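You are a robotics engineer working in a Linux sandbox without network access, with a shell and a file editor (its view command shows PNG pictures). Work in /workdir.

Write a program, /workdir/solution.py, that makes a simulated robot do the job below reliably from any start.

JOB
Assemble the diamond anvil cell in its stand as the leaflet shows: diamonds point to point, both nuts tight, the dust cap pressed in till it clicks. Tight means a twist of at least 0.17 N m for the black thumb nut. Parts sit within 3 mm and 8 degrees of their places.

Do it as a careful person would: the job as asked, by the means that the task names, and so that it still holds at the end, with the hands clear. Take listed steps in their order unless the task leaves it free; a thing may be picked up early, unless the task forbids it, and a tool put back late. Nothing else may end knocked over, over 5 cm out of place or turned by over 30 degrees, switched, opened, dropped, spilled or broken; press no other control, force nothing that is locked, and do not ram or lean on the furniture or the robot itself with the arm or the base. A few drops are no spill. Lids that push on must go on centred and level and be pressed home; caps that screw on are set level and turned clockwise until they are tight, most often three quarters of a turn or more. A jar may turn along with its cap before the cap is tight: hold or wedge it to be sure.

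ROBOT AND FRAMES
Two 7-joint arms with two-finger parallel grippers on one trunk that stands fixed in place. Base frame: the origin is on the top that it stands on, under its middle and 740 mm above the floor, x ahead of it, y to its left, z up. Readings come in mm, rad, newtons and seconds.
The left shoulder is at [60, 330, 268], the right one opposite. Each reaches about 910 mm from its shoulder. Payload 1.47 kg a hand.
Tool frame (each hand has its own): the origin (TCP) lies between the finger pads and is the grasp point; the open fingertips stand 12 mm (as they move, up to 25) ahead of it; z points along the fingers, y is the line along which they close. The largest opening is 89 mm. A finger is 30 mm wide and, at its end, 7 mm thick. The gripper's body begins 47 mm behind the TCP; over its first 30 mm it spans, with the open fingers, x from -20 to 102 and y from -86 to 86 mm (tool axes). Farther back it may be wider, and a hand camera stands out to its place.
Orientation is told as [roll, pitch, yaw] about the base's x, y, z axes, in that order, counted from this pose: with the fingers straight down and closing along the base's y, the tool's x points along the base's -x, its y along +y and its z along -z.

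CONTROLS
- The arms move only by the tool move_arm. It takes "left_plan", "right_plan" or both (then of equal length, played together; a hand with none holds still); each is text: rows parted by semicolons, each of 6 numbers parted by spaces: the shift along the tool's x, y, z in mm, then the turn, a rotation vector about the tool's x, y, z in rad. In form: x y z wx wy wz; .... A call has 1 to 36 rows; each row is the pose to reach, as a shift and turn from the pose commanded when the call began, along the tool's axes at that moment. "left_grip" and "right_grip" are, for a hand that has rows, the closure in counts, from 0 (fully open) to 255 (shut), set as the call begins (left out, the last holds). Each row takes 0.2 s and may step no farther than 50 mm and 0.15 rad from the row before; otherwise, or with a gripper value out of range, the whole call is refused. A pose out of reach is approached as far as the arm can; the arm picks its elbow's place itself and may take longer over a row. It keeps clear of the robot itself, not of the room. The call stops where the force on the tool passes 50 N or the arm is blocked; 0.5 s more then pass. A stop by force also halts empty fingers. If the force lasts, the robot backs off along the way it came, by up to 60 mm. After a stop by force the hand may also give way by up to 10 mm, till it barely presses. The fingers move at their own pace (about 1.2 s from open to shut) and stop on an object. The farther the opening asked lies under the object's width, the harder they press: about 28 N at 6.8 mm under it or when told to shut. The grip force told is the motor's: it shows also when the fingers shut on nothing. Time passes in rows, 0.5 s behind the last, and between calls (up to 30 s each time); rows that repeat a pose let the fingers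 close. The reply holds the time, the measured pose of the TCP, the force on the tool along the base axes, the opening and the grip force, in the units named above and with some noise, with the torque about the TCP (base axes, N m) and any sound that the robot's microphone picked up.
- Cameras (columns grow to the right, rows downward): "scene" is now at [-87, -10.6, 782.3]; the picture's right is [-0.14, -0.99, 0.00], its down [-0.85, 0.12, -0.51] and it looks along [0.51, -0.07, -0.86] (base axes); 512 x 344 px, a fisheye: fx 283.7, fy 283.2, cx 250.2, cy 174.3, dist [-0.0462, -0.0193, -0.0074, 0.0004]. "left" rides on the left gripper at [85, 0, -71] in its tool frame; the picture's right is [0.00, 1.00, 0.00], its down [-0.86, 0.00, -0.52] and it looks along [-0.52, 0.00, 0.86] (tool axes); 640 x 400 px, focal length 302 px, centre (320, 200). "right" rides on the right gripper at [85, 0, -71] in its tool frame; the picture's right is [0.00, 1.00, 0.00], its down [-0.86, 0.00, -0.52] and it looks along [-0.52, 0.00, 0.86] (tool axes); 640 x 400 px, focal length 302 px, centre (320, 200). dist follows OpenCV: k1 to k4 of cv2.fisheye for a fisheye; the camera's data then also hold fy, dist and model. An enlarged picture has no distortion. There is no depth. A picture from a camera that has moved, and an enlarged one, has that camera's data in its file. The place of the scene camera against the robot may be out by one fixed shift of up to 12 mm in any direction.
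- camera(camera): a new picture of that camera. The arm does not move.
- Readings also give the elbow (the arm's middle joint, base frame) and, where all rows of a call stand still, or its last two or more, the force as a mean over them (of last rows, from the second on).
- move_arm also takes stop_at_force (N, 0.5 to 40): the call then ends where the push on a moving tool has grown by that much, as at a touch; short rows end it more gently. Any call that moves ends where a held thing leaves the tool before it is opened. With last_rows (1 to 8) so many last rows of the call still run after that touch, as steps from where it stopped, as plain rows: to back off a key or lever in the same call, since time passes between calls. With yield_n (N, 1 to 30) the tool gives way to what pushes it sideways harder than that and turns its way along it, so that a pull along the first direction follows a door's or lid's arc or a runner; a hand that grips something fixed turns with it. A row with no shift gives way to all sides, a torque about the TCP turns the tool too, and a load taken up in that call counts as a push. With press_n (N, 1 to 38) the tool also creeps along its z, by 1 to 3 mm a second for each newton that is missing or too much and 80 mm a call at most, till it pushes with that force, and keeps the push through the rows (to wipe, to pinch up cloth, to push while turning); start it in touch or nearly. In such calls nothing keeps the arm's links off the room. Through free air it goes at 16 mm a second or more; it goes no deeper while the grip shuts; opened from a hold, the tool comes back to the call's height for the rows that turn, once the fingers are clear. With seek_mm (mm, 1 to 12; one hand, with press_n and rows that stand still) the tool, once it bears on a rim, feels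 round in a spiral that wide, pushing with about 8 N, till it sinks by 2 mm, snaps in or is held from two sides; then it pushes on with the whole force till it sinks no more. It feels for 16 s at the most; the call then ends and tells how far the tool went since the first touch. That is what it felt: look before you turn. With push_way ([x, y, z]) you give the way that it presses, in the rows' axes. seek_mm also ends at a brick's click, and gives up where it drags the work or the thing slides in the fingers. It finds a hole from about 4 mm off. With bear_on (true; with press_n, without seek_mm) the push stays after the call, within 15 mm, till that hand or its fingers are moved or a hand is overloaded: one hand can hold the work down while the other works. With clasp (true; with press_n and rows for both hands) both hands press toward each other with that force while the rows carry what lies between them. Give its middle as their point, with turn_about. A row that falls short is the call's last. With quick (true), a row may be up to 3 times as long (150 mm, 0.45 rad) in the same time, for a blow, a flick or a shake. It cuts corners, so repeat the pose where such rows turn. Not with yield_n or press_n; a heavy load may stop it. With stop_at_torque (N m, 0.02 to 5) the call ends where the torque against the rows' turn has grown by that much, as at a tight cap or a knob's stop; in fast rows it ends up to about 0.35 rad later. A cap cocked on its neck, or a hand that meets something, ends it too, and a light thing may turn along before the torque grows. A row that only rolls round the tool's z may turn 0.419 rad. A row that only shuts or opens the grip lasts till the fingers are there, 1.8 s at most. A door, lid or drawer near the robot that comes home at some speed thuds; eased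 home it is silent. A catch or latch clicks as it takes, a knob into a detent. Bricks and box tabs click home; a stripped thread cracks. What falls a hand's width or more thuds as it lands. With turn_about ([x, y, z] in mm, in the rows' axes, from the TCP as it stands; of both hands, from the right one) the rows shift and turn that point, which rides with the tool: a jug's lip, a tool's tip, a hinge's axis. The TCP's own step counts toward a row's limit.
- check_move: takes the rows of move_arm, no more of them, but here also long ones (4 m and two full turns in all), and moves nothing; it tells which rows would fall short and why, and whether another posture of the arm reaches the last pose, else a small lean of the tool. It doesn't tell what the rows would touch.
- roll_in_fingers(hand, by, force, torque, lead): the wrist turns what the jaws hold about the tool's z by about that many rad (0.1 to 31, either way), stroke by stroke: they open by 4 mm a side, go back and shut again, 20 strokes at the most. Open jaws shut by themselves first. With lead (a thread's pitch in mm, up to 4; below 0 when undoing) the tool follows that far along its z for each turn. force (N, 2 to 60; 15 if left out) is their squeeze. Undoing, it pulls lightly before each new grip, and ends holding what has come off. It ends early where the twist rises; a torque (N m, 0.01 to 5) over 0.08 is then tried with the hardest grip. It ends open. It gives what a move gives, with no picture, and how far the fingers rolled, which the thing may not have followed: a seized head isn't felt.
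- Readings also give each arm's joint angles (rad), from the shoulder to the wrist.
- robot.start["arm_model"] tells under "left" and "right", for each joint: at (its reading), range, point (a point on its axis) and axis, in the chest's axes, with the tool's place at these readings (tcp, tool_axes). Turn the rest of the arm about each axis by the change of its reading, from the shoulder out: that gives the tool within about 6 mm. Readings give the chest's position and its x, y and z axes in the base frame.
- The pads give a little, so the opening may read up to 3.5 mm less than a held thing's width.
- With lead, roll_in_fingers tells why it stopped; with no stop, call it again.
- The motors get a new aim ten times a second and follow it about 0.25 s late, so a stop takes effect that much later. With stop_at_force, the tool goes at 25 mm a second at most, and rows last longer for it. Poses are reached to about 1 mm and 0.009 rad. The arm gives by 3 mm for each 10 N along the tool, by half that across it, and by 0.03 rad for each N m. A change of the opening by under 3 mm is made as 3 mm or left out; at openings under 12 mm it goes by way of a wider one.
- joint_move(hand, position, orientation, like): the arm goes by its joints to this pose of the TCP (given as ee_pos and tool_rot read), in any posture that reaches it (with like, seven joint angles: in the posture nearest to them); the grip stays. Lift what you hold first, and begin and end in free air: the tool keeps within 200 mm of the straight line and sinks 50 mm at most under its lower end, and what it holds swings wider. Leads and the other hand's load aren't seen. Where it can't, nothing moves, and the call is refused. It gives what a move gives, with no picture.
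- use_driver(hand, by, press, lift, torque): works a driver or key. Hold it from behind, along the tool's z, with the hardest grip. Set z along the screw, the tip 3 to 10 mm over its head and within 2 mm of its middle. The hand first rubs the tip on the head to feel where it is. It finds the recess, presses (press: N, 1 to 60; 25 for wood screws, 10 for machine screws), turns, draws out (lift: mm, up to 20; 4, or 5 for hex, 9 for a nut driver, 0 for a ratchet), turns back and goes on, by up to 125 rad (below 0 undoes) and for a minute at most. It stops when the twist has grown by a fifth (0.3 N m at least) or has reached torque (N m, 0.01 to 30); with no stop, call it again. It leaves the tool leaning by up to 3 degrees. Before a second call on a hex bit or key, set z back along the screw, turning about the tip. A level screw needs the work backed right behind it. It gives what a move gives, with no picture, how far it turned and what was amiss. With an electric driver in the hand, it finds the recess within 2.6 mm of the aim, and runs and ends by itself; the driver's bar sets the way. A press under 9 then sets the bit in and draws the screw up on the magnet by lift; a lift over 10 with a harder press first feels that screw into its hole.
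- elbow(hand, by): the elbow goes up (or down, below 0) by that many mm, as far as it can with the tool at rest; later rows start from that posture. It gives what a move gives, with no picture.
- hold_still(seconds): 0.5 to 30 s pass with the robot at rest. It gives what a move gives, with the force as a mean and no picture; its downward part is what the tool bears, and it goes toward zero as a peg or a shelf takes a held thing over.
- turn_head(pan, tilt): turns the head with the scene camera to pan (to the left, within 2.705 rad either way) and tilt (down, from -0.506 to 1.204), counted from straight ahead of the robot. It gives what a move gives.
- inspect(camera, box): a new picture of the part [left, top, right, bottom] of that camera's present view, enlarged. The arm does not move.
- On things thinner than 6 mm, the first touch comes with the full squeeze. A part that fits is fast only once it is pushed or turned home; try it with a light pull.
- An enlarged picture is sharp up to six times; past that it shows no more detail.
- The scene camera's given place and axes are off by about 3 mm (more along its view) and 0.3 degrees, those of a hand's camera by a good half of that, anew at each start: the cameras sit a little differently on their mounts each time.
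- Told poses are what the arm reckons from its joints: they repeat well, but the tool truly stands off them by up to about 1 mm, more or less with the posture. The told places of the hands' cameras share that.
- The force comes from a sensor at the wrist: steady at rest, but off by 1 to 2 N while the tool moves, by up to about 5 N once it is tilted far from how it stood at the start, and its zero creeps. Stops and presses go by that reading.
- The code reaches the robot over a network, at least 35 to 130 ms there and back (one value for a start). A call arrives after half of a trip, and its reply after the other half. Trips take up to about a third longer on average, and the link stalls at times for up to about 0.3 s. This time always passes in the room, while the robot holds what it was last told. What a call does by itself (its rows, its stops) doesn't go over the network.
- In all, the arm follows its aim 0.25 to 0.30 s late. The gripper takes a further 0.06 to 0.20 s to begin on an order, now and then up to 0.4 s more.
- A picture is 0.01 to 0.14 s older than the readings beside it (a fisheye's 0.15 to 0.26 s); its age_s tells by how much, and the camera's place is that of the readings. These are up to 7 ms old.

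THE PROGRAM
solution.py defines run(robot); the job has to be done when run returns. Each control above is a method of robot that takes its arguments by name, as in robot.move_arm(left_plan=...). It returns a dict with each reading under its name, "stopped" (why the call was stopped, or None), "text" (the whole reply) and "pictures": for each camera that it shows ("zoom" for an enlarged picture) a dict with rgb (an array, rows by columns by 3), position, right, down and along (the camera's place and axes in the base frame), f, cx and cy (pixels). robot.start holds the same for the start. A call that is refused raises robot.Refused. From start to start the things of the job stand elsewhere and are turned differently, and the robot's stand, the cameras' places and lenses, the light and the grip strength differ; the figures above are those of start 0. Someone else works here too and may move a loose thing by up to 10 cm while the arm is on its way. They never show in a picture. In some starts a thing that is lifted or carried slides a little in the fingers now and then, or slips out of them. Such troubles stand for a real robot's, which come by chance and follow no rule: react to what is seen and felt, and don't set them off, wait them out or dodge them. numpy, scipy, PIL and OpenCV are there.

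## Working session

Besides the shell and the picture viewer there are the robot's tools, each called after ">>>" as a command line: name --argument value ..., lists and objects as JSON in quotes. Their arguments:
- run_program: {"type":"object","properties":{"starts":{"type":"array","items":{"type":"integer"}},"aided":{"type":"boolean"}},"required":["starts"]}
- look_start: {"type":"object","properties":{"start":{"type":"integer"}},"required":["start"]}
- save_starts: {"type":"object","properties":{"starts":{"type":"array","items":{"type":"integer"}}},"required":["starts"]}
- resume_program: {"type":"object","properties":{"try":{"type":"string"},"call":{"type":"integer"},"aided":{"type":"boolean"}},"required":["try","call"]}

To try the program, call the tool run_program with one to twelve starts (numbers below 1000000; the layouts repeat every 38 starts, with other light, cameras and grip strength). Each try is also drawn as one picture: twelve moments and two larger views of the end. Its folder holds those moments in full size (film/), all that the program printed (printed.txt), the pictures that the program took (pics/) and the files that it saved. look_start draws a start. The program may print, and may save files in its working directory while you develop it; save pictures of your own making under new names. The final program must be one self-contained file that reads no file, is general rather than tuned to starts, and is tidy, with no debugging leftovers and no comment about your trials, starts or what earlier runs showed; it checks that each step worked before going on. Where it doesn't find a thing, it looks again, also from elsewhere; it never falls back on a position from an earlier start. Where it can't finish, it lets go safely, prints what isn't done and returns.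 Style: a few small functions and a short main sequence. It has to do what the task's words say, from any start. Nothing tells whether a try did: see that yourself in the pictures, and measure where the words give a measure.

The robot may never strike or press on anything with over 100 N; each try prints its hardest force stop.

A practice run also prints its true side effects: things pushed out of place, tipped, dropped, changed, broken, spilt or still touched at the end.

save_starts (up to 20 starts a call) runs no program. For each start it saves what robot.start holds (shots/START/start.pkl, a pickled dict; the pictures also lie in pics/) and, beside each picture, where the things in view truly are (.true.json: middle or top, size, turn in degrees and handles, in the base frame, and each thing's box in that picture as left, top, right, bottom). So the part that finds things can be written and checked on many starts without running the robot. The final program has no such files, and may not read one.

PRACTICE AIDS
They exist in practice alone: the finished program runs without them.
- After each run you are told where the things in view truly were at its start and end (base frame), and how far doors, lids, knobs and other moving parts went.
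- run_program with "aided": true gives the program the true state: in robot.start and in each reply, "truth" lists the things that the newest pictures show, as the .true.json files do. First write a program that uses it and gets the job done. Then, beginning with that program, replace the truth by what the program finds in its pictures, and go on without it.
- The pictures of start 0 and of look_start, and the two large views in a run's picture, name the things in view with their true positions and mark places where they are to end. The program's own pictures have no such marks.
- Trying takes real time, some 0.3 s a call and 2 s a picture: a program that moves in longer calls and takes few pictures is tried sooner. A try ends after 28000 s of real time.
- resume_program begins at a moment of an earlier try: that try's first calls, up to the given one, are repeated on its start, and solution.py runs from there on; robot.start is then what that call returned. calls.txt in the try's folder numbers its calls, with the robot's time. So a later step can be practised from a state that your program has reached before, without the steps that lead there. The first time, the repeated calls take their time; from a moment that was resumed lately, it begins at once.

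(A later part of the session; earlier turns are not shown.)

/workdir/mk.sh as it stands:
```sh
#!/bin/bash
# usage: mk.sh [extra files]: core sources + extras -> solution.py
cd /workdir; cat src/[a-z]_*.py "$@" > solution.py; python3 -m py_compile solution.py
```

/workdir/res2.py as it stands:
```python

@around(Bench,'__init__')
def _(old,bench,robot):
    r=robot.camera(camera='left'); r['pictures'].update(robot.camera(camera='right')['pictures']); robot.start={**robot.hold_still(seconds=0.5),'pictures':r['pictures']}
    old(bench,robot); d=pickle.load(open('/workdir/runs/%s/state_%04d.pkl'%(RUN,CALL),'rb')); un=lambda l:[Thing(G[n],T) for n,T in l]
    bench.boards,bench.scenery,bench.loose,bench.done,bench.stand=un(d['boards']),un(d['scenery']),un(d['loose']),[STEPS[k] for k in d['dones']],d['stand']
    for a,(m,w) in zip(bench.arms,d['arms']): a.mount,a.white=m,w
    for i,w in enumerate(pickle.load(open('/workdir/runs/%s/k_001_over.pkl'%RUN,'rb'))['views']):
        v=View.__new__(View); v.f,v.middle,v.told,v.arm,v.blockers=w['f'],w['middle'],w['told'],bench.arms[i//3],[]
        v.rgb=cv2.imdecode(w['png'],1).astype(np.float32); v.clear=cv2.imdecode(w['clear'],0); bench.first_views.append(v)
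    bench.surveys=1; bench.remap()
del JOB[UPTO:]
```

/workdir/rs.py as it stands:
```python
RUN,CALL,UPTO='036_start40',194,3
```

>>> resume_program --try "036_start40" --call 194 --aided true

```text
start 40: the program ran to its end; ended at 532 s after 101 calls; force stops 0; side effects: none; picture: runs/039_start40/film.png
truly, at the start (base frame, mm): blue loading stand middle [203.0, -51.0, 13.0], turned 19.0 degrees; studded platen middle [275.0, 156.0, 46.0], turned -88.0 degrees; drilled platen middle [177.0, 176.0, 12.0], turned 41.0 degrees; copper gasket ring middle [156.0, -210.0, 15.0], turned 3.0 degrees; blue spring stack middle [363.0, -294.0, 5.0], turned 154.0 degrees; guide pin middle [312.0, -241.0, 38.0], turned 84.0 degrees; black thumb nut middle [349.0, -369.0, 8.0], turned -84.0 degrees; black thumb nut middle [281.0, -338.0, 16.0], turned 98.0 degrees; sponge middle [433.0, -604.0, 126.0]; lint-free cloth middle [241.0, -583.0, 111.0], its own corners [[329.0, -656.0, 111.0], [314.0, -499.0, 112.0], [157.0, -512.0, 113.0], [172.0, -668.0, 111.0]], 100% lying open; anvil cell leaflet middle [520.0, -81.0, 133.0], turned -89.0 degrees; sponge middle [543.0, -614.0, 126.0]; lint-free cloth middle [221.0, -781.0, 111.0], its own corners [[300.0, -865.0, 114.0], [304.0, -707.0, 111.0], [147.0, -701.0, 112.0], [143.0, -858.0, 111.0]], 100% lying open; service report middle [463.0, -808.0, 110.0], its own corners [[359.0, -732.0, 110.0], [358.0, -880.0, 110.0], [568.0, -883.0, 110.0], [569.0, -735.0, 111.0]], 100% lying open; platen board middle [293.0, 118.0, 4.0], turned -94.0 degrees; anvil board middle [246.0, -259.0, 11.0], turned -96.0 degrees
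truly, at the end (base frame, mm): blue loading stand middle [203.0, -51.0, 13.0], turned 19.0 degrees; brass rocker middle [203.0, -51.0, 33.0], turned 54.0 degrees; diamond anvil middle [203.0, -51.0, 44.0], turned 64.0 degrees; studded platen middle [203.0, -51.0, 57.0], turned 20.0 degrees; drilled platen middle [177.0, 176.0, 12.0], turned 41.0 degrees; diamond anvil middle [257.0, -235.0, 18.0], turned 84.0 degrees; copper gasket ring middle [156.0, -210.0, 15.0], turned 3.0 degrees; guide pin middle [317.0, -193.0, 38.0], turned 84.0 degrees; blue spring stack middle [363.0, -294.0, 5.0], turned 154.0 degrees; guide pin middle [312.0, -241.0, 38.0], turned 84.0 degrees; blue spring stack middle [236.0, -356.0, 13.0], turned 62.0 degrees; black thumb nut middle [349.0, -369.0, 8.0], turned -84.0 degrees; black thumb nut middle [281.0, -338.0, 16.0], turned 98.0 degrees; red dust cap middle [76.0, -255.0, 9.0], turned -105.0 degrees; lint-free cloth middle [241.0, -583.0, 111.0], its own corners [[329.0, -656.0, 111.0], [314.0, -499.0, 112.0], [157.0, -512.0, 113.0], [172.0, -668.0, 111.0]], 100% lying open; sponge middle [433.0, -604.0, 126.0]
```

```bash
cd /workdir && cut -c1-170 runs/039_start40/log.txt | head -30; echo "RUN,CALL,UPTO='036_start46',204,3" > rs.py; ./mk.sh devlib.py rs.py res2.py
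```

```text
      #3 hold_still {'seconds': 0.5} [134.3, -147.7, 50.8] F [0.3, -0.7, 0.3] w 6.0 {}
-- survey ROCKER call 3 t 353.1 real 2 cpu 1
look round k1
  examine k2 [202.8 -50.6  37. ] -> None | ROCKER:9/0.42x ROCKER:-55/0.17x
  examine k3 [ 72 -90   7] -> ROCKER [ 72.8 -90.7   5.8] t0 h-0 err [-0.2  0.3 -0.2] true t0 | CAP:12/0.40x ROCKER:199/0.82 GASKET:-57/0.27x SPRING:1/0.35x NUT:-21/0.31x 
== step 0 STUDDED call 35 t 415.2 real 55 cpu 11
  examine k4 [202.8 -50.6  19. ] -> STUDDED [202.6 -51.1  19.1] t0 h20 err [-0.3 -0.1  0.1] true t0 | STUDDED:483/0.87 STUDDED:483/0.87 STUDDED:483/0.87 STUDDED:483/0.87
== step 1 ROCKER call 41 t 428.9 real 65 cpu 12
  examine k5 [ 72.8 -90.7   5.8] -> ROCKER [ 72.5 -91.    5.4] t0 h0 err [-0.5 -0.  -0.6] true t0 | ROCKER:169/0.75 ROCKER:169/0.75
    take_hold right cost 1.7 [ 77.4 -91.9  30.9] lean [0. 0.] yaw 170  hold phi 0 at [-5.   0.  25.5] w22 direct True 1s
      #51 move_arm {'stop_at_force': 5} [77.5, -91.6, 30.8] F [-0.1, -0.3, 0.2] w 27.6 {}
      #53 move_arm {'stop_at_force': 40} [77.9, -92.2, 55.6] F [-0.2, -0.5, -0.2] w 22.0 {}
    insert right cost 1.3 [207.6 -48.9  58.3] lean [-0.2  0.2] yaw -161  0s
    insert right cost 4.2 [141.2   7.3 120. ] lean [0. 0.] yaw -161  0s
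  in hand k6 [ 0.4 -0.2 -0.3] [ 0.1 -0.3 -0. ] err [-0.7  0.6  0.1] true t0 ROCKER:81/0.80
  stand k7 [ 0.  -0.4  0. ] 0.42
    insert right cost 1.5 [207.2 -49.6  58. ] lean [-0.2 -0.1] yaw -160  0s
      #62 move_arm {'stop_at_force': 4} [207.1, -49.2, 58.1] F [0.3, -0.5, 0.8] w 22.0 {'stopped': 'touch'}
== step 1 ROCKER call 64 t 474.6 real 110 cpu 15
  examine k8 [202.9 -50.5  33.1] -> ROCKER [202.9 -50.7  33. ] t1 h1 err [-0.1  0.3 -0. ] true t0 | ROCKER:110/0.70 ROCKER:109/0.70
== step 2 ANVIL call 71 t 483.5 real 117 cpu 16
  examine k9 [ 239.8 -170.4   14.8] -> ANVIL [ 239.7 -170.3   15. ] t0 h0 err [-0.3  0.7  0. ] true t0 | ANVIL:143/0.87 ANVIL:144/0.87
    take_hold right cost -0.5 [ 239.7 -170.3   40.5] lean [0. 0.] yaw -140  hold phi 0 at [ 0.   0.  25.5] w16 direct True 1s
      #81 move_arm {'stop_at_force': 5} [239.6, -170.1, 40.1] F [0.1, -0.6, 0.3] w 21.6 {}
      #83 move_arm {'stop_at_force': 40} [239.9, -169.9, 65.3] F [0.1, -0.8, -0.2] w 16.0 {}
    insert right cost -0.2 [202.9 -51.   68.1] lean [0.2 0.2] yaw -160  0s
    insert right cost 3.0 [ 191.7 -134.8  120. ] lean [-0.  0.] yaw -160  0s
  in hand k10 [-0.  -0.1 -0.2] [-0.5 -0.1  0. ] err [ 0.2  0.4 -0. ] true t2 ANVIL:56/0.83
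  stand k11 [-0.3 -0.1  0. ] -0.02
    insert right cost -0.1 [202.6 -51.4  67.9] lean [0.7 0.2] yaw -160  0s
```

>>> resume_program --try "036_start46" --call 204 --aided true

```text
start 46: the program ran to its end; ended at 701 s after 193 calls; force stops 0; side effects: none; picture: runs/040_start46/film.png
truly, at the start (base frame, mm): blue loading stand middle [307.0, -45.0, 13.0], turned -176.0 degrees; diamond anvil middle [287.0, -167.0, 8.0], turned 173.0 degrees; studded platen middle [366.0, 147.0, 46.0], turned 147.0 degrees; drilled platen middle [212.0, 129.0, 14.0], turned -150.0 degrees; diamond anvil middle [279.0, -254.0, 18.0], turned 84.0 degrees; copper gasket ring middle [188.0, -213.0, 15.0], turned 64.0 degrees; guide pin middle [339.0, -212.0, 38.0], turned 84.0 degrees; blue spring stack middle [366.0, -388.0, 7.0], turned -115.0 degrees; guide pin middle [335.0, -260.0, 38.0], turned 84.0 degrees; blue spring stack middle [319.0, -171.0, 5.0], turned -161.0 degrees; black thumb nut middle [351.0, -296.0, 16.0], turned 82.0 degrees; black thumb nut middle [325.0, -355.0, 16.0], turned 84.0 degrees; anvil cell leaflet middle [537.0, -116.0, 133.0], turned -88.0 degrees; sponge middle [455.0, -622.0, 126.0]; lint-free cloth middle [263.0, -601.0, 111.0], its own corners [[351.0, -674.0, 111.0], [336.0, -518.0, 112.0], [179.0, -530.0, 113.0], [194.0, -687.0, 111.0]], 100% lying open; sponge middle [565.0, -633.0, 126.0]
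truly, at the end (base frame, mm): blue loading stand middle [307.0, -46.0, 13.0], turned -177.0 degrees; brass rocker middle [307.0, -46.0, 33.0], turned 130.0 degrees; diamond anvil middle [308.0, -46.0, 44.0], turned 28.0 degrees; studded platen middle [307.0, -46.0, 57.0], turned 3.0 degrees; drilled platen middle [212.0, 129.0, 14.0], turned -150.0 degrees; diamond anvil middle [279.0, -254.0, 18.0], turned 84.0 degrees; copper gasket ring middle [188.0, -213.0, 15.0], turned 64.0 degrees; guide pin middle [339.0, -212.0, 38.0], turned 84.0 degrees; blue spring stack middle [366.0, -388.0, 7.0], turned -115.0 degrees; guide pin middle [335.0, -260.0, 38.0], turned 84.0 degrees; blue spring stack middle [319.0, -170.0, 5.0], turned -161.0 degrees; black thumb nut middle [351.0, -296.0, 16.0], turned 82.0 degrees; black thumb nut middle [325.0, -355.0, 16.0], turned 84.0 degrees; red dust cap middle [189.0, -390.0, 9.0], turned 174.0 degrees; lint-free cloth middle [263.0, -601.0, 111.0], its own corners [[351.0, -674.0, 111.0], [336.0, -518.0, 112.0], [179.0, -530.0, 113.0], [194.0, -687.0, 111.0]], 100% lying open; sponge middle [455.0, -622.0, 126.0]
```

```bash
cd /workdir && grep -E "^(==|--|!!)" runs/040_start46/log.txt | cut -c1-70
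```

```text
-- survey ROCKER call 3 t 363.0 real 311 cpu 1
== step 1 ROCKER call 31 t 410.5 real 362 cpu 10
!! brass rocker: the stand is not where it was
-- survey ROCKER call 48 t 441.2 real 392 cpu 12
== step 0 STUDDED call 70 t 488.1 real 439 cpu 16
== step 0 STUDDED call 94 t 540.9 real 520 cpu 18
== step 1 ROCKER call 101 t 549.0 real 527 cpu 19
== step 1 ROCKER call 124 t 588.2 real 565 cpu 22
== step 2 ANVIL call 131 t 600.6 real 575 cpu 24
== step 2 ANVIL call 159 t 646.8 real 617 cpu 28
== step 2 ANVIL call 185 t 688.1 real 653 cpu 31
== step withdraw ANVIL call 192 t 696.6 real 660 cpu 32
```

```bash
cd /workdir && cat src/b_solid.py src/c_models.py; sed -n 40,400p src/d_vision.py
```

```text
# ---------------------------------------------------------------- shapes

ALONG = (np.arange(8) + 0.5) / 8


def line(a, b, piece=12):
    """A straight edge as pieces of eight points each."""
    n = int(np.ceil(norm(np.subtract(b, a)) / piece - 0.25)) or 1
    return np.add(a, ((np.arange(n)[:, None] + ALONG) / n)[..., None] * np.subtract(b, a))


def circle(x, y, z, r):
    n = 16 if r > 6.2 else 8
    a = (np.arange(n)[:, None] + ALONG) * 2 * PI / n
    return np.stack([x + r * np.cos(a), y + r * np.sin(a), z + 0 * a], -1)


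def rectangle(x, y, z, dx, dy):
    c = [(x - dx, y - dy, z), (x + dx, y - dy, z), (x + dx, y + dy, z), (x - dx, y + dy, z)]
    return np.concatenate([line(c[i - 1], c[i]) for i in range(4)])


def skin(blocks, spacing):
    """Points on the faces of blocks."""
    points = []
    for x, y, dx, dy, foot, top in blocks:
        spans = (x - dx, x + dx), (y - dy, y + dy), (foot, top)
        p = np.stack(np.meshgrid(*[np.linspace(a, b, int((b - a) / spacing) + 2) for a, b in spans]), -1)
        points.append(p[~ndimage.binary_erosion(np.ones(p.shape[:3]))])
    return np.concatenate(points)


class Solid:
    """Turned pieces (x, y, outline of r and z), blocks (x, y, half x, half y, foot, top) and marks on them."""

    def __init__(self, turned=(), blocks=(), marks=()):
        self.turned = [(x, y, np.array(o, float)) for x, y, o in turned]
        self.blocks = list(blocks)
        edges = list(marks) + [circle(x, y, z, r) for x, y, o in self.turned for r, z in o if r > 0]
        edges += [rectangle(x, y, top, dx, dy) for x, y, dx, dy, _, top in blocks]
        self.creases = np.concatenate(edges)
        self.pieces = [np.concatenate([circle(x, y, z, r)[:, 0] for r, z in o]) for x, y, o in self.turned]
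        self.pieces += [np.array([(x + s * dx, y + t * dy, z) for s, t in CORNERS for z in ends])
                        for x, y, dx, dy, *ends in blocks]
        self.face = self.blocks[0][5] if blocks else 0
        self.sections = [self.section(o) for _, _, o in self.turned]

    @staticmethod
    def section(outline):
        """The filled outline on a grid of 0.1 mm, a little shrunk, and the height of its first row."""
        foot = outline[:, 1].min() - 0.5
        cells = np.round((outline - (0, foot)) * 10).astype(np.int32)
        grid = cv2.fillPoly(np.zeros(cells.max(0)[::-1] + 5, np.uint8), [cells], 1)
        return cv2.erode(grid, np.ones((5, 5), np.uint8)) > 0, foot

    def contains(self, p):
        hit = np.zeros(p.shape[:-1], bool)
        for (x, y, _), (grid, foot) in zip(self.turned, self.sections):
            r = np.minimum(np.hypot(p[..., 0] - x, p[..., 1] - y) * 10 + 0.5, grid.shape[1] - 1)
            hit |= grid[np.clip((p[..., 2] - foot) * 10 + 0.5, 0, len(grid) - 1).astype(int), r.astype(int)]
        for x, y, dx, dy, foot, top in self.blocks:
            hit |= (abs(p - (x, y, (foot + top) / 2)) < (dx - 0.15, dy - 0.15, (top - foot) / 2 - 0.15)).all(-1)
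        return hit

    def hides(self, points, eye, depths=np.geomspace(0.4, 30, 16)):
        return self.contains(points[:, None] + depths[:, None] * unit(eye - points)[:, None]).any(1)

    def edges(self, eye):
        """The pieces of edge that show from a point of view."""
        edges = [self.creases]
        for x, y, outline in self.turned:
            for (r, top), (r2, foot) in zip(outline, outline[1:]):
                if r == r2 and top - foot > 3:
                    half = np.arccos(min(1, r / max(apart(eye, (x, y)), 1e-6)))
                    for a in heading(eye - (x, y, 0)) + np.array([half, -half]):
                        at = (x + r * np.cos(a), y + r * np.sin(a))
                        edges.append(line((*at, foot), (*at, top), 6))
        edges = np.concatenate(edges)
        return edges[~self.hides(edges[:, [1, 6]].reshape(-1, 3), eye).reshape(-1, 2).any(1)]


class Thing:
    """A solid at a pose."""

    def __init__(self, solid, T):
        self.solid, self.pose = solid, T

    @property
    def at(self):
        return self.pose[:3, 3]

    def pieces(self, grown=0):
        return [apply(self.pose, p + grown * unit(p - p.mean(0))) for p in self.solid.pieces]

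    def points(self, grown=0):
        return np.concatenate(self.pieces(grown))

    def box(self):
        """Points all over the box round a part."""
        low, high = (end(np.concatenate(self.solid.pieces), 0) for end in (np.min, np.max))
        return apply(self.pose, skin([(0, 0, *high[:2], low[2], high[2])], 10))


def turned(*outline, marks=()):
    return Solid([(0, 0, outline)], marks=marks)


def post(x, y, r, top, foot=8):
    return x, y, [(0, top), (r, top), (r, foot), (0, foot)]


def mirrored(*upper):
    """An outline whose lower half mirrors this upper half."""
    return [*upper, *[(r, -z) for r, z in upper[::-1]]]


STUD_X, PIN_XY = 34, 16.5
PIN_HOLES = [circle(s * PIN_XY, s * PIN_XY, 12, 4.3) for s in SIDES]
GUIDES = Solid([], [*[(s * 51, 0, 3, 16, 19, 25) for s in SIDES], *[(s * 35, t * 30, 7, 3, 19, 25) for s, t in CORNERS]],
               [*[line((s * 45.5, -16, 22.5), (s * 45.5, 16, 22.5)) for s in SIDES],
                *[line((s * 28, t * 24.5, 22.5), (s * 42, t * 24.5, 22.5)) for s, t in CORNERS]])
STAND = Solid([], [(0, 0, 69.5, 49.5, 0, 18), *GUIDES.blocks])
STUDDED = Solid([(s * STUD_X, 0, [(0, 76.3), (2, 76.3), (2.9, 75.3), (2.9, 12), (0, 12)]) for s in SIDES],
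                [(0, 0, 45, 24, 0, 12)], [circle(0, 0, 12, 11.3), *PIN_HOLES])
DRILLED = Solid([], [(0, 0, 45, 24, 0, 12)],
                [circle(0, 0, 12, 4.85), *[circle(s * STUD_X, 0, 12, 3.65) for s in SIDES], *PIN_HOLES])
ROCKER = turned((0, 3), (8.35, 3), (8.35, 5.3), (9, 6), (11, 6), (11, -4.8), (9.8, -6), (0, -6))
ANVIL = turned(*mirrored((0, 7), (7, 7), (8, 6)), marks=[circle(0, 0, 7.05, 5.85)])
GASKET = turned(*mirrored((0, 0.1), (3.5, 0.1), (3.5, 1.9), (8.35, 1.9), (8.35, 5.8), (9.55, 7.1), (11.7, 7.1), (12, 6.6)))
SPRING = turned(*mirrored((3.45, 3.5), (4.35, 4.5), (7.8, 4.5)), marks=[circle(0, 0, s * 1.5, 7.8) for s in SIDES])
NUT = turned((3.35, 6.4), (4.35, 7.5), (12.2, 7.5), (12.5, 7), (12.5, -2.2), (12.2, -2.7), (7, -2.7), (7, -7.5),
             (4.35, -7.5), (3.35, -6.4))
CAP = turned((0, 9.3), (7.5, 9.3), (9, 7.8), (9, -3.3), (4.7, -3.3), (4.7, -8.2), (3.7, -9.3), (0, -9.3))
PIN = turned(*mirrored((0, 30), (2.7, 30), (4, 28)))

PIN_HOLDERS, CAP_CUP = [(64, 72), (64, 24)], (-48, -72)
ANVIL_BOARD = Solid([*[post(x, y, 7.3, 22) for x, y in PIN_HOLDERS], post(*CAP_CUP, 9, 16), post(8, 24, 9, 12),
                     *[post(x, y, 2.5, 16) for x in (8, 64) for y in (-24, -72)]], [(0, 0, 100, 100, 0, 8)])
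PLATEN_BOARD = Solid([], [(0, 0, 100, 65, 0, 8)])
BASKET = Solid([], [(0, 0, 150, 115, 0, 90)])
LEAFLET_RIM = Solid(marks=[line((0, -210, 0), (0, 210, 0)), *[line((0, s * 210, 0), (110, s * 210, 180)) for s in SIDES]])
LEAFLET = Solid([], [(x + 4, 0, 4, 214, 1.3 * x, 1.6 * x + 14) for x in range(0, 200, 8)])
CART = Solid([post(-88.7, -186.4, 21, 166, 0)], [(0, -330, 450, 150, 0, 115), (0, -165, 450, 17, 0, 1)])
ROBOT = Solid([*[post(60, s * 330, r, top, 0) for s in SIDES for r, top in ((64, 12), (46, 330))], post(0, 0, 55, 700, 0)])

# width: between the fingers; band: the stretch of its axis that they can grip; bite: how much of that is free at its seat;
# run: how far it slides to its seat; steady: the tilt from which it drops back upright;
# score: the least that its edges score in a picture; colours: see View.tints.
Kind = namedtuple("Kind", "name width band bite run steady score colours")
GOLD, STEEL = (0.17, -0.45, 0.3), (0.02, 0.06, -0.7)
KINDS = {
    STUDDED: Kind("studded platen", 48, (0, 12), 7, 6, 0.15, 70, []),
    DRILLED: Kind("drilled platen", 48, (0, 12), 9, 31, 0.15, 70, []),
    ROCKER: Kind("brass rocker", 22, (-4.8, 6), 6, 4, 0.6, 36, [(0.26, -0.69, -0.28)]),
    ANVIL: Kind("diamond anvil", 16, (-6, 6), 6, 5, 0.5, 26, [STEEL, GOLD]),
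    GASKET: Kind("copper gasket", 24, (-6.6, 6.6), 9, 7, 0.6, 45, [(0.62, -0.57, -0.52)]),
    PIN: Kind("guide pin", 8, (-28, 28), 10, 9, 0, 15, []),
    SPRING: Kind("spring stack", 15.6, (-4.5, 4.5), 6.5, 19, 0.6, 26, [(-0.19, 0.41, -1.0)]),
    NUT: Kind("thumb nut", 25, (-2.2, 7), 8, 9, 0.4, 40, [(0.04, 0.06, -1.15)]),
    CAP: Kind("dust cap", 18, (-3.3, 7.8), 7, 6, 0.18, 20, [(1.03, -0.06, -0.36)]),
}
PLATENS, EITHER_WAY_UP = (STUDDED, DRILLED), (GASKET, SPRING, PIN)
PROUD = {NUT: 6.5, CAP: 1.4}  # how far over its seat a part stands before it is screwed or pressed home

# The leaflet's steps: each part and its seat in the stand's frame.
STEPS = [
    Thing(STUDDED, pose((0, 0, 19))),
    Thing(ROCKER, pose((0, 0, 33))),
    Thing(ANVIL, pose((0, 0, 43))),
    Thing(GASKET, pose((0, 0, 52))),
    Thing(ANVIL, pose((0, 0, 61)) @ FLIP),
    *[Thing(PIN, pose((s * PIN_XY, s * PIN_XY, 52))) for s in SIDES],
    Thing(DRILLED, pose((0, 0, 65))),
    *[Thing(SPRING, pose((s * STUD_X, 0, 81.5))) for s in SIDES],
    *[Thing(NUT, pose((s * STUD_X, 0, 93.9))) for s in SIDES],
    Thing(CAP, pose((0, 0, 80.5))),
]
        for piece in [p for thing in things for p in thing.pieces(grown)]:
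            view.clear = view.clear * ~self.outline(piece)
        return view

    def covers(self, points):
        pixels = self.project(points).clip(0, np.subtract(self.clear.shape[::-1], 1)).astype(int)
        return self.clear[pixels[..., 1], pixels[..., 0]] > 0

    def shows(self, points):
        """Which of these points lie in the picture, with nothing known in front of them."""
        seen = self.covers(points)
        for thing in self.blockers:
            back = inv(thing.pose)
            seen &= ~thing.solid.hides(apply(back, points), apply(back, self.camera[:3, 3]), np.r_[1:20:2, 20:100:5])
        return seen

    def edges(self, solid, T):
        """The solid's visible pieces of edge, in its own frame."""
        edges = solid.edges(apply(inv(T), self.camera[:3, 3]))
        return edges[self.shows(apply(T, edges[:, [0, 7]].reshape(-1, 3))).reshape(-1, 2).all(1)]

    def plan(self, centre, half, cell):
        """The picture as it falls on a level grid, and which of the grid's points it covers."""
        points, blur = grid(centre, half, cell), 0.4 * cell * self.f / norm(self.camera[:3, 3] - centre)
        return self.sample(self.project(points), cv2.GaussianBlur(self.rgb, (0, 0), blur)), self.covers(points)

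    def tints(self):
        """Redness, blueness and lightness of each pixel, against the table's colour."""
        r, g, b = np.moveaxis(np.log(cv2.GaussianBlur(self.rgb, (0, 0), 0.8) / self.arm.white + 0.08), -1, 0)
        return np.stack([r - g, b - g, (r + g + b) / 3], -1)


def edge_maps(image, seen):
    """How plainly an edge runs across each of eight directions at each pixel, below 0 where there is none."""
    image = cv2.GaussianBlur(np.log(image + 15), (0, 0), 0.7)
    down, across = np.gradient(image, axis=(0, 1))
    slopes = [norm(down * np.cos(a) + across * np.sin(a), axis=-1) for a in np.arange(8) * PI / 8]
    maps = [np.maximum(slopes[k] - slopes[k - 4], 0) for k in range(8)]
    return np.array([(m / (m + 0.06) - 0.25) * seen for m in maps], np.float32)


def search(solid, views, turns, centre, reach, rises, cell, face=None):
    """For each rotation the place near centre where the solid's edges match best, best first."""
    n, middle = round(reach / cell), centre + (face or solid.face) * UP
    half = reach + 1.5 * norm(solid.creases, axis=-1).max() + 2 * max(np.abs(rises))
    maps = [edge_maps(*view.plan(middle, half, cell)) for view in views]
    size, found = maps[0].shape[1], []
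    for turn in turns:
        T, total = moved_to(turn, centre), 0
        for view, m in zip(views, maps):
            eye = view.camera[:3, 3] - middle
            points = apply(T, solid.edges(apply(inv(T), eye + middle))[:, 1::2]) - middle
            flat = (eye + (points - eye) * eye[2] / (eye[2] - points[..., 2:]))[..., :2] / cell
            steady = abs(points[..., 2]) * reach < 2 * cell * eye[2]
            run = np.gradient(flat, axis=1)[steady]
            way = np.round(np.arctan2(run[:, 0], -run[:, 1]) * 8 / PI).astype(int) % 8
            slides = np.round(np.outer(rises, -eye[:2] / eye[2]) / cell).astype(int)
            k = n + np.abs(slides).max()
            at = np.clip(np.round(flat[steady]).astype(int) + size // 2 - k, 0, size - 2 * k - 1)
            windows = np.lib.stride_tricks.sliding_window_view(m, (2 * k + 1,) * 2, (1, 2))
            score = np.tensordot(norm(run, axis=1).astype(np.float32) * cell, windows[way, at[:, 0], at[:, 1]], 1)
            total = total + np.array([score[a:a + 2 * n + 1, b:b + 2 * n + 1] for a, b in slides + k - n])
        z, x, y = np.unravel_index(total.argmax(), total.shape)
        found.append((total.max(), shifted(T, ((x - n) * cell, (y - n) * cell, rises[z]))))
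    return [T for _, T in sorted(found, key=lambda f: -f[0])]


def match_edges(view, points, slack):
    """Look across each piece of edge for the real one: its normal, how far off it lies (px) and how plain it is."""
    pixels = view.project(points)
    scale = view.f / norm(points.mean((0, 1)) - view.camera[:3, 3])
    normals = unit(np.gradient(pixels, axis=1))[..., ::-1] * (1, -1)
    steps = np.arange(-np.ceil(5 * slack * scale) - 8, np.ceil(5 * slack * scale) + 9) / 2
    colours = view.sample(pixels[:, :, None] + steps[:, None] * normals[:, :, None]).mean(1)
    width = max(1.6, 0.5 * slack * scale)
    slope = norm(ndimage.gaussian_filter1d(colours, width, axis=1, order=1, mode="nearest"), axis=-1) * (width + 2)
    contrast = slope / (ndimage.gaussian_filter1d(colours.mean(-1), 2 * width, axis=1, mode="nearest") + 15)
    plain = (contrast ** 2 / (contrast ** 2 + 0.05 ** 2))[:, 1:-1]
    left, mid, right = slope[:, :-2], slope[:, 1:-1], slope[:, 2:]
    offsets = steps[1:-1] + 0.25 * (right - left) / np.maximum(2 * mid - left - right, 1e-6)
    merit = (mid > left) & (mid >= right)
    merit = merit * plain * np.exp(-0.5 * (offsets / max(slack * scale, 0.9)) ** 2)
    best = merit.argmax(1)[:, None]
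    merit, offsets = np.take_along_axis(merit, best, 1)[:, 0], np.take_along_axis(offsets, best, 1)[:, 0]
    return normals[:, 3:5].mean(1), np.where(merit > 0, offsets, 0), merit, norm(pixels[:, 7] - pixels[:, 0], axis=1) / scale


def nudged(T, step):
    """A pose shifted by step[:3] and turned about its own origin by step[3:], along the base's axes."""
    return moved_to(pose(turn=step[3:]) @ T, T[:3, 3] + step[:3])


def edge_equations(view, solid, T, slack):
    """Weighted linear equations for a nudge of the solid and of the camera, and the edges' merits and lengths."""
    points = apply(T, view.edges(solid, T))
    if len(points) < 3:
        return np.zeros((0, 13)), np.zeros(0), np.zeros(0)
    normals, offsets, merit, lengths = match_edges(view, points, slack)
    mid = points[:, 3:5].mean(1)
    p = apply(inv(view.camera), mid)
    own = view.f / p[:, 2:] * np.c_[normals, -(normals * p[:, :2]).sum(1) / p[:, 2]]
    pull = own @ view.camera[:3, :3].T
    rows = np.c_[pull, np.cross(mid - T[:3, 3], pull), -own, -np.cross(p, own), offsets]
    return rows * (np.sqrt(merit) * p[:, 2] / view.f / max(slack, 0.1))[:, None], merit, lengths


Match = namedtuple("Match", "solid pose score share")
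LOOSE, LEVEL = (5, 5, 5, 0.5, 0.5, 0.5), (20, 20, 0.005, 1e-5, 1e-5, 0.2)


def fit(solid, views, T, slack=0.8, free=LOOSE):
    """Draw a pose onto the pictures' edges, from about slack away; free is how far it may shift and turn."""
    moved, stiff = np.zeros(6), np.diag(1 / np.square(free))
    for s in [*np.geomspace(slack, 0.15, 7), 0.12, 0.12]:
        rows, merit, lengths = map(np.concatenate, zip(*[edge_equations(v, solid, T, s) for v in views]))
        step = np.linalg.solve(rows[:, :6].T @ rows[:, :6] + stiff, rows[:, :6].T @ rows[:, 12] - stiff @ moved)
        T, moved = nudged(T, step), moved + step
    return Match(solid, T, (merit - 0.35) @ lengths, merit @ lengths / max(lengths.sum(), 1))


def best(matches):
    return max(matches, key=lambda match: match.score, default=None)


def settle(solid, views, T):
    """The best match of a thing that stands level, a few mm from a pose."""
    found = search(solid, views, [T @ spin(a) for a in np.linspace(-0.06, 0.06, 9)], T[:3, 3], 14, [0], 0.7)
    return best(fit(solid, views, T, 0.7, LEVEL) for T in found[:3])


def fit_mount(arm, views, T):
    """Work out where a camera truly sits on its hand, from views all round the stand. Gives the stand's pose."""
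    def equations(view, seen, slack):
        rows, merit, lengths = edge_equations(view, GUIDES, seen, slack)
        rows[:, 12] += rows[:, :6] @ np.r_[(seen - T)[:3, 3], rotvec(seen @ inv(T))]
        return rows, merit @ lengths / max(lengths.sum(), 1)

    arm.mount = pose()
    moved, stiff = np.zeros(12), np.diag(1 / np.square([*LEVEL, 3, 3, 3, 0.005, 0.005, 0.005]))
    sightings = [settle(GUIDES, [view], T).pose for view in views]
    for slack in [*np.geomspace(0.8, 0.15, 12), 0.12, 0.12]:
        rows, shares = zip(*[equations(view, seen, slack) for view, seen in zip(views, sightings)])
        rows = np.concatenate(rows)
        step = np.linalg.solve(rows[:, :12].T @ rows[:, :12] + stiff, rows[:, :12].T @ rows[:, 12] - stiff @ moved)
        T, moved = nudged(T, step[:6]), moved + step
        arm.mount, sightings = pose(moved[6:9], moved[9:]), [T] * len(views)
    if np.mean(shares) < 0.6:
        raise Trouble("the pictures of the stand do not agree")
    return T


def find_level(solid, views, centre, reach, swing):
    """A large thing that stands on the table within reach of centre, turned by up to swing either way."""
    coarse = search(solid, views, map(spin, np.arange(-swing, swing, 0.03)), np.array([*centre, 0.0]), reach, [0], 4)
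    finer = [search(solid, views, [T @ spin(a) for a in (-0.02, 0, 0.02)], T[:3, 3], 40, [0], 2.5)[0] for T in coarse[:3]]
    return best(fit(solid, views, T, 2.5, LEVEL) for T in finer)


def unlike(tints, colours):
    """Squared distance of tints from the nearest of some colours, in units of their usual spread."""
    return np.min([(((tints - colour) / (0.1, 0.1, 0.3)) ** 2).sum(-1) for colour in colours], 0)


def blots(view, things, colours):
    """For each pixel, how surely it has one of these colours instead of that of the known thing or table there."""
    tints = view.tints()
    expected = np.zeros_like(tints)
    slabs = [p for thing in things for p in thing.pieces() if np.ptp(p[:, 0]) > 40]
    for piece in sorted(slabs, key=lambda p: p[:, 2].max()):
        inside = view.outline(piece) & (view.clear > 0)
        if inside.any():
            expected[inside] = np.median(tints[inside], 0)
    return np.clip(np.sqrt(unlike(tints, [expected])) - np.sqrt(unlike(tints, colours)), 0, 2) / 2


def texture(view):
    """For each pixel, how surely an edge runs through it."""
    slope = norm(np.gradient(view.tints(), axis=(0, 1)), axis=(0, 3))
    return slope ** 2 / (slope ** 2 + 0.04 ** 2)


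def convincing(match, views):
    """Whether most of a part's edges were found, with its own colour between them. A pin's must end where it does."""
    colours, core = KINDS[match.solid].colours, Thing(match.solid, match.pose).points(-1.5)
    strength = match.score / len(views) / KINDS[match.solid].score
    sunk = any(thing.solid.contains((inv(thing.pose) @ match.pose)[:3, 3]) for thing in views[0].blockers)
    if core[:, 2].min() < -2 or strength < (0.7 if colours else 1) or sunk and match.solid is ANVIL:
        return False
    if match.solid is PIN and len(views) > 1:
        beyond = best(fit(PIN, views, along(match.pose, 30 * s), 0.15, [1e-3] * 6) for s in SIDES)
        return match.share > 0.62 and (abs(match.pose[2, 2]) > 0.95 or max(2 * beyond.score, 40 / match.share) < match.score)
    if not colours or strength > 1 and match.share > 0.66 or strength > 1.4 and match.share > 0.52:
        return match.share > 0.52
    return match.share > 0.45 and np.mean(np.concatenate([unlike(v.tints()[v.outline(core)], colours) for v in views]) < 8) > 0.5


def attitudes(solid):
    """The rotations in which a loose part may be found."""
    if solid in PLATENS:
        return [spin(a) for a in np.arange(0, PI, 0.06)]
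    return leanings(np.linspace(0, PI / 2, 7) if solid in EITHER_WAY_UP else np.linspace(0, PI, 13), 0.26)


def sharpen(solid, views, T, lean, reach):
    """The best match close to a pose, leaning from it by up to so much."""
    turns = [turn @ T for turn in leanings(np.linspace(0, lean, 5), lean / 4)]
    found = search(solid, views, turns, T[:3, 3], reach, np.linspace(-reach, reach, 11), reach / 8)
    return best(fit(solid, views, T, reach / 6) for T in found[:4])


def strips(view, centre, width, count=3):
    """The ends, as pixels, of the plainest straight strips of this width near a point. Known posts do not count."""
    clear = view.without([Thing(Solid(t.solid.turned), t.pose) for t in view.blockers if t.solid.turned], 0).clear
    scale, found = view.f / norm(centre - view.camera[:3, 3]), []
    length, across, half = np.arange(-55, 56), np.arange(-28, 28, 0.25), round(2 * width)
    for angle in np.arange(0, PI, 0.025):
        ahead, aside = scale * spin(angle)[:2, :2]
        pixels = view.project(centre) + length[:, None, None] * ahead + across[:, None] * aside
        slope = norm(ndimage.gaussian_filter(np.log(view.sample(pixels) + 15), (2.5, 1.3, 0), (0, 1, 0)), axis=-1)
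        crest = slope >= ndimage.maximum_filter1d(slope, 5)
        edges = ndimage.maximum_filter1d(crest * slope ** 2 / (slope ** 2 + 0.012 ** 2), 3)
        both = np.sqrt(edges[:, :-2 * half] * edges[:, 2 * half:])
        gain = np.cumsum(np.where(view.sample(pixels[:, half:-half], clear), both - 0.25, -0.03), 0)
        runs = gain - np.minimum.accumulate(gain)
        last, column = np.unravel_index(runs.argmax(), runs.shape)
        found.append((runs.max(), pixels[[gain[:last + 1, column].argmin(), last], column + half]))
    scores = np.array([score for score, _ in found])
    scores *= scores >= ndimage.maximum_filter1d(scores, 9, mode="wrap")
    return [found[k][1] for k in np.argsort(-scores)[:count]]


def rod(views, ends):
    """The pose of a rod from its ends in two views. They count for less along a strip than across it."""
    rows = []
    for view, pixels in zip(views, ends):
        rays = view.rays(pixels)
        side = unit(np.cross(*rays))
        rows += [[np.r_[n, n @ view.camera[:3, 3]] for n in normals] for normals in ((side, side), 0.1 * np.cross(side, rays))]
    a, b = (np.linalg.lstsq(r[:, :3], r[:, 3], rcond=None)[0] for r in np.swapaxes(rows, 0, 1))
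    return pose((a + b) / 2) @ leaning(np.arccos(unit(a - b)[2]), heading(a - b))


def level_rod(view, ends, height):
    """The pose of a rod that lies level at this height, from its ends in one view."""
    eye, rays = view.camera[:3, 3], view.rays(ends)
    a, b = eye + rays * (height - eye[2]) / rays[:, 2:]
    return pose((a + b) / 2) @ leaning(PI / 2, heading(a - b))


def find_fallen_pin(views, centre):
    """The pin's highlights look like its edges, so rough matches are slid about on the ground till the true ones take."""
    def aloft(T):
        return ground.gap(apply(T, np.outer(range(-26, 27, 2), UP)), 0) - 4.2

    def plainness(T):
        return sum((merit - 0.35) @ lengths for _, merit, lengths in (edge_equations(view, PIN, T, 0.4) for view in views))

    def slid(T):
        aside = unit(np.cross(T[:3, 2], UP))
        poses = [shifted(along(T, a), b * aside) for a, b in product(range(-18, 19, 2), np.arange(-7, 7.1, 0.7))]
        return sorted((shifted(T, -aloft(T) * UP) for T in poses), key=plainness)[-5:]

    ground = Ground(views[0].blockers)
    ends = [strips(view, centre, KINDS[PIN].width) for view in views]
    rough = [fit(PIN, views, rod(views, (a, b[::way])), 1) for a, b, way in product(*ends, SIDES)]
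    guesses = [m.pose for m in sorted(rough, key=lambda m: 2 * abs(aloft(m.pose)) - m.score)[:2]]
    guesses += [level_rod(view, found[0], centre[2]) for view, found in zip(views, ends)]
    matches = [fit(PIN, views, T, 0.6) for guess in guesses for T in slid(guess)]
    return best(m._replace(score=m.score - 12 * max(0, abs(aloft(m.pose)) - 1.2)) for m in matches)


def find_pin(views, centre):
    """A pin that stands at a point, else one that has fallen near it."""
    turns = leanings(np.linspace(0, 0.2, 5), 0.05)
    found = search(PIN, views, turns, np.array([*centre[:2], 45]), 10, range(-17, 18), 0.7, face=20)
    match = best(fit(PIN, views, T, 1) for T in found[:8])
    return match if convincing(match, views) else find_fallen_pin(views, centre)


def find_part(solid, views, centre, reach):
    """The likeliest pose of a part within reach of a point."""
    if solid is PIN:
        return find_pin(views, centre)
    if solid in PLATENS:
        return sharpen(solid, views, search(solid, views, attitudes(solid), centre, reach, range(-9, 10, 2), 1.5)[0], 0.32, 7)
    found = search(solid, views, attitudes(solid), centre, reach, range(-9, 10), 0.5)
    rough = best(fit(solid, views, T, 0.6) for T in found[:6])
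    end_for_end = along(rough.pose, sum(KINDS[solid].band)) @ FLIP
    return best([rough, *[sharpen(solid, views, T, 0.16, 2) for T in (rough.pose, end_for_end)]])
```

```bash
cd /workdir; ./mk.sh devlib.py; df -h . | tail -1; du -sh runs
```

```text
/dev/vda        252G   14G   68G  17% /
13G	runs
```

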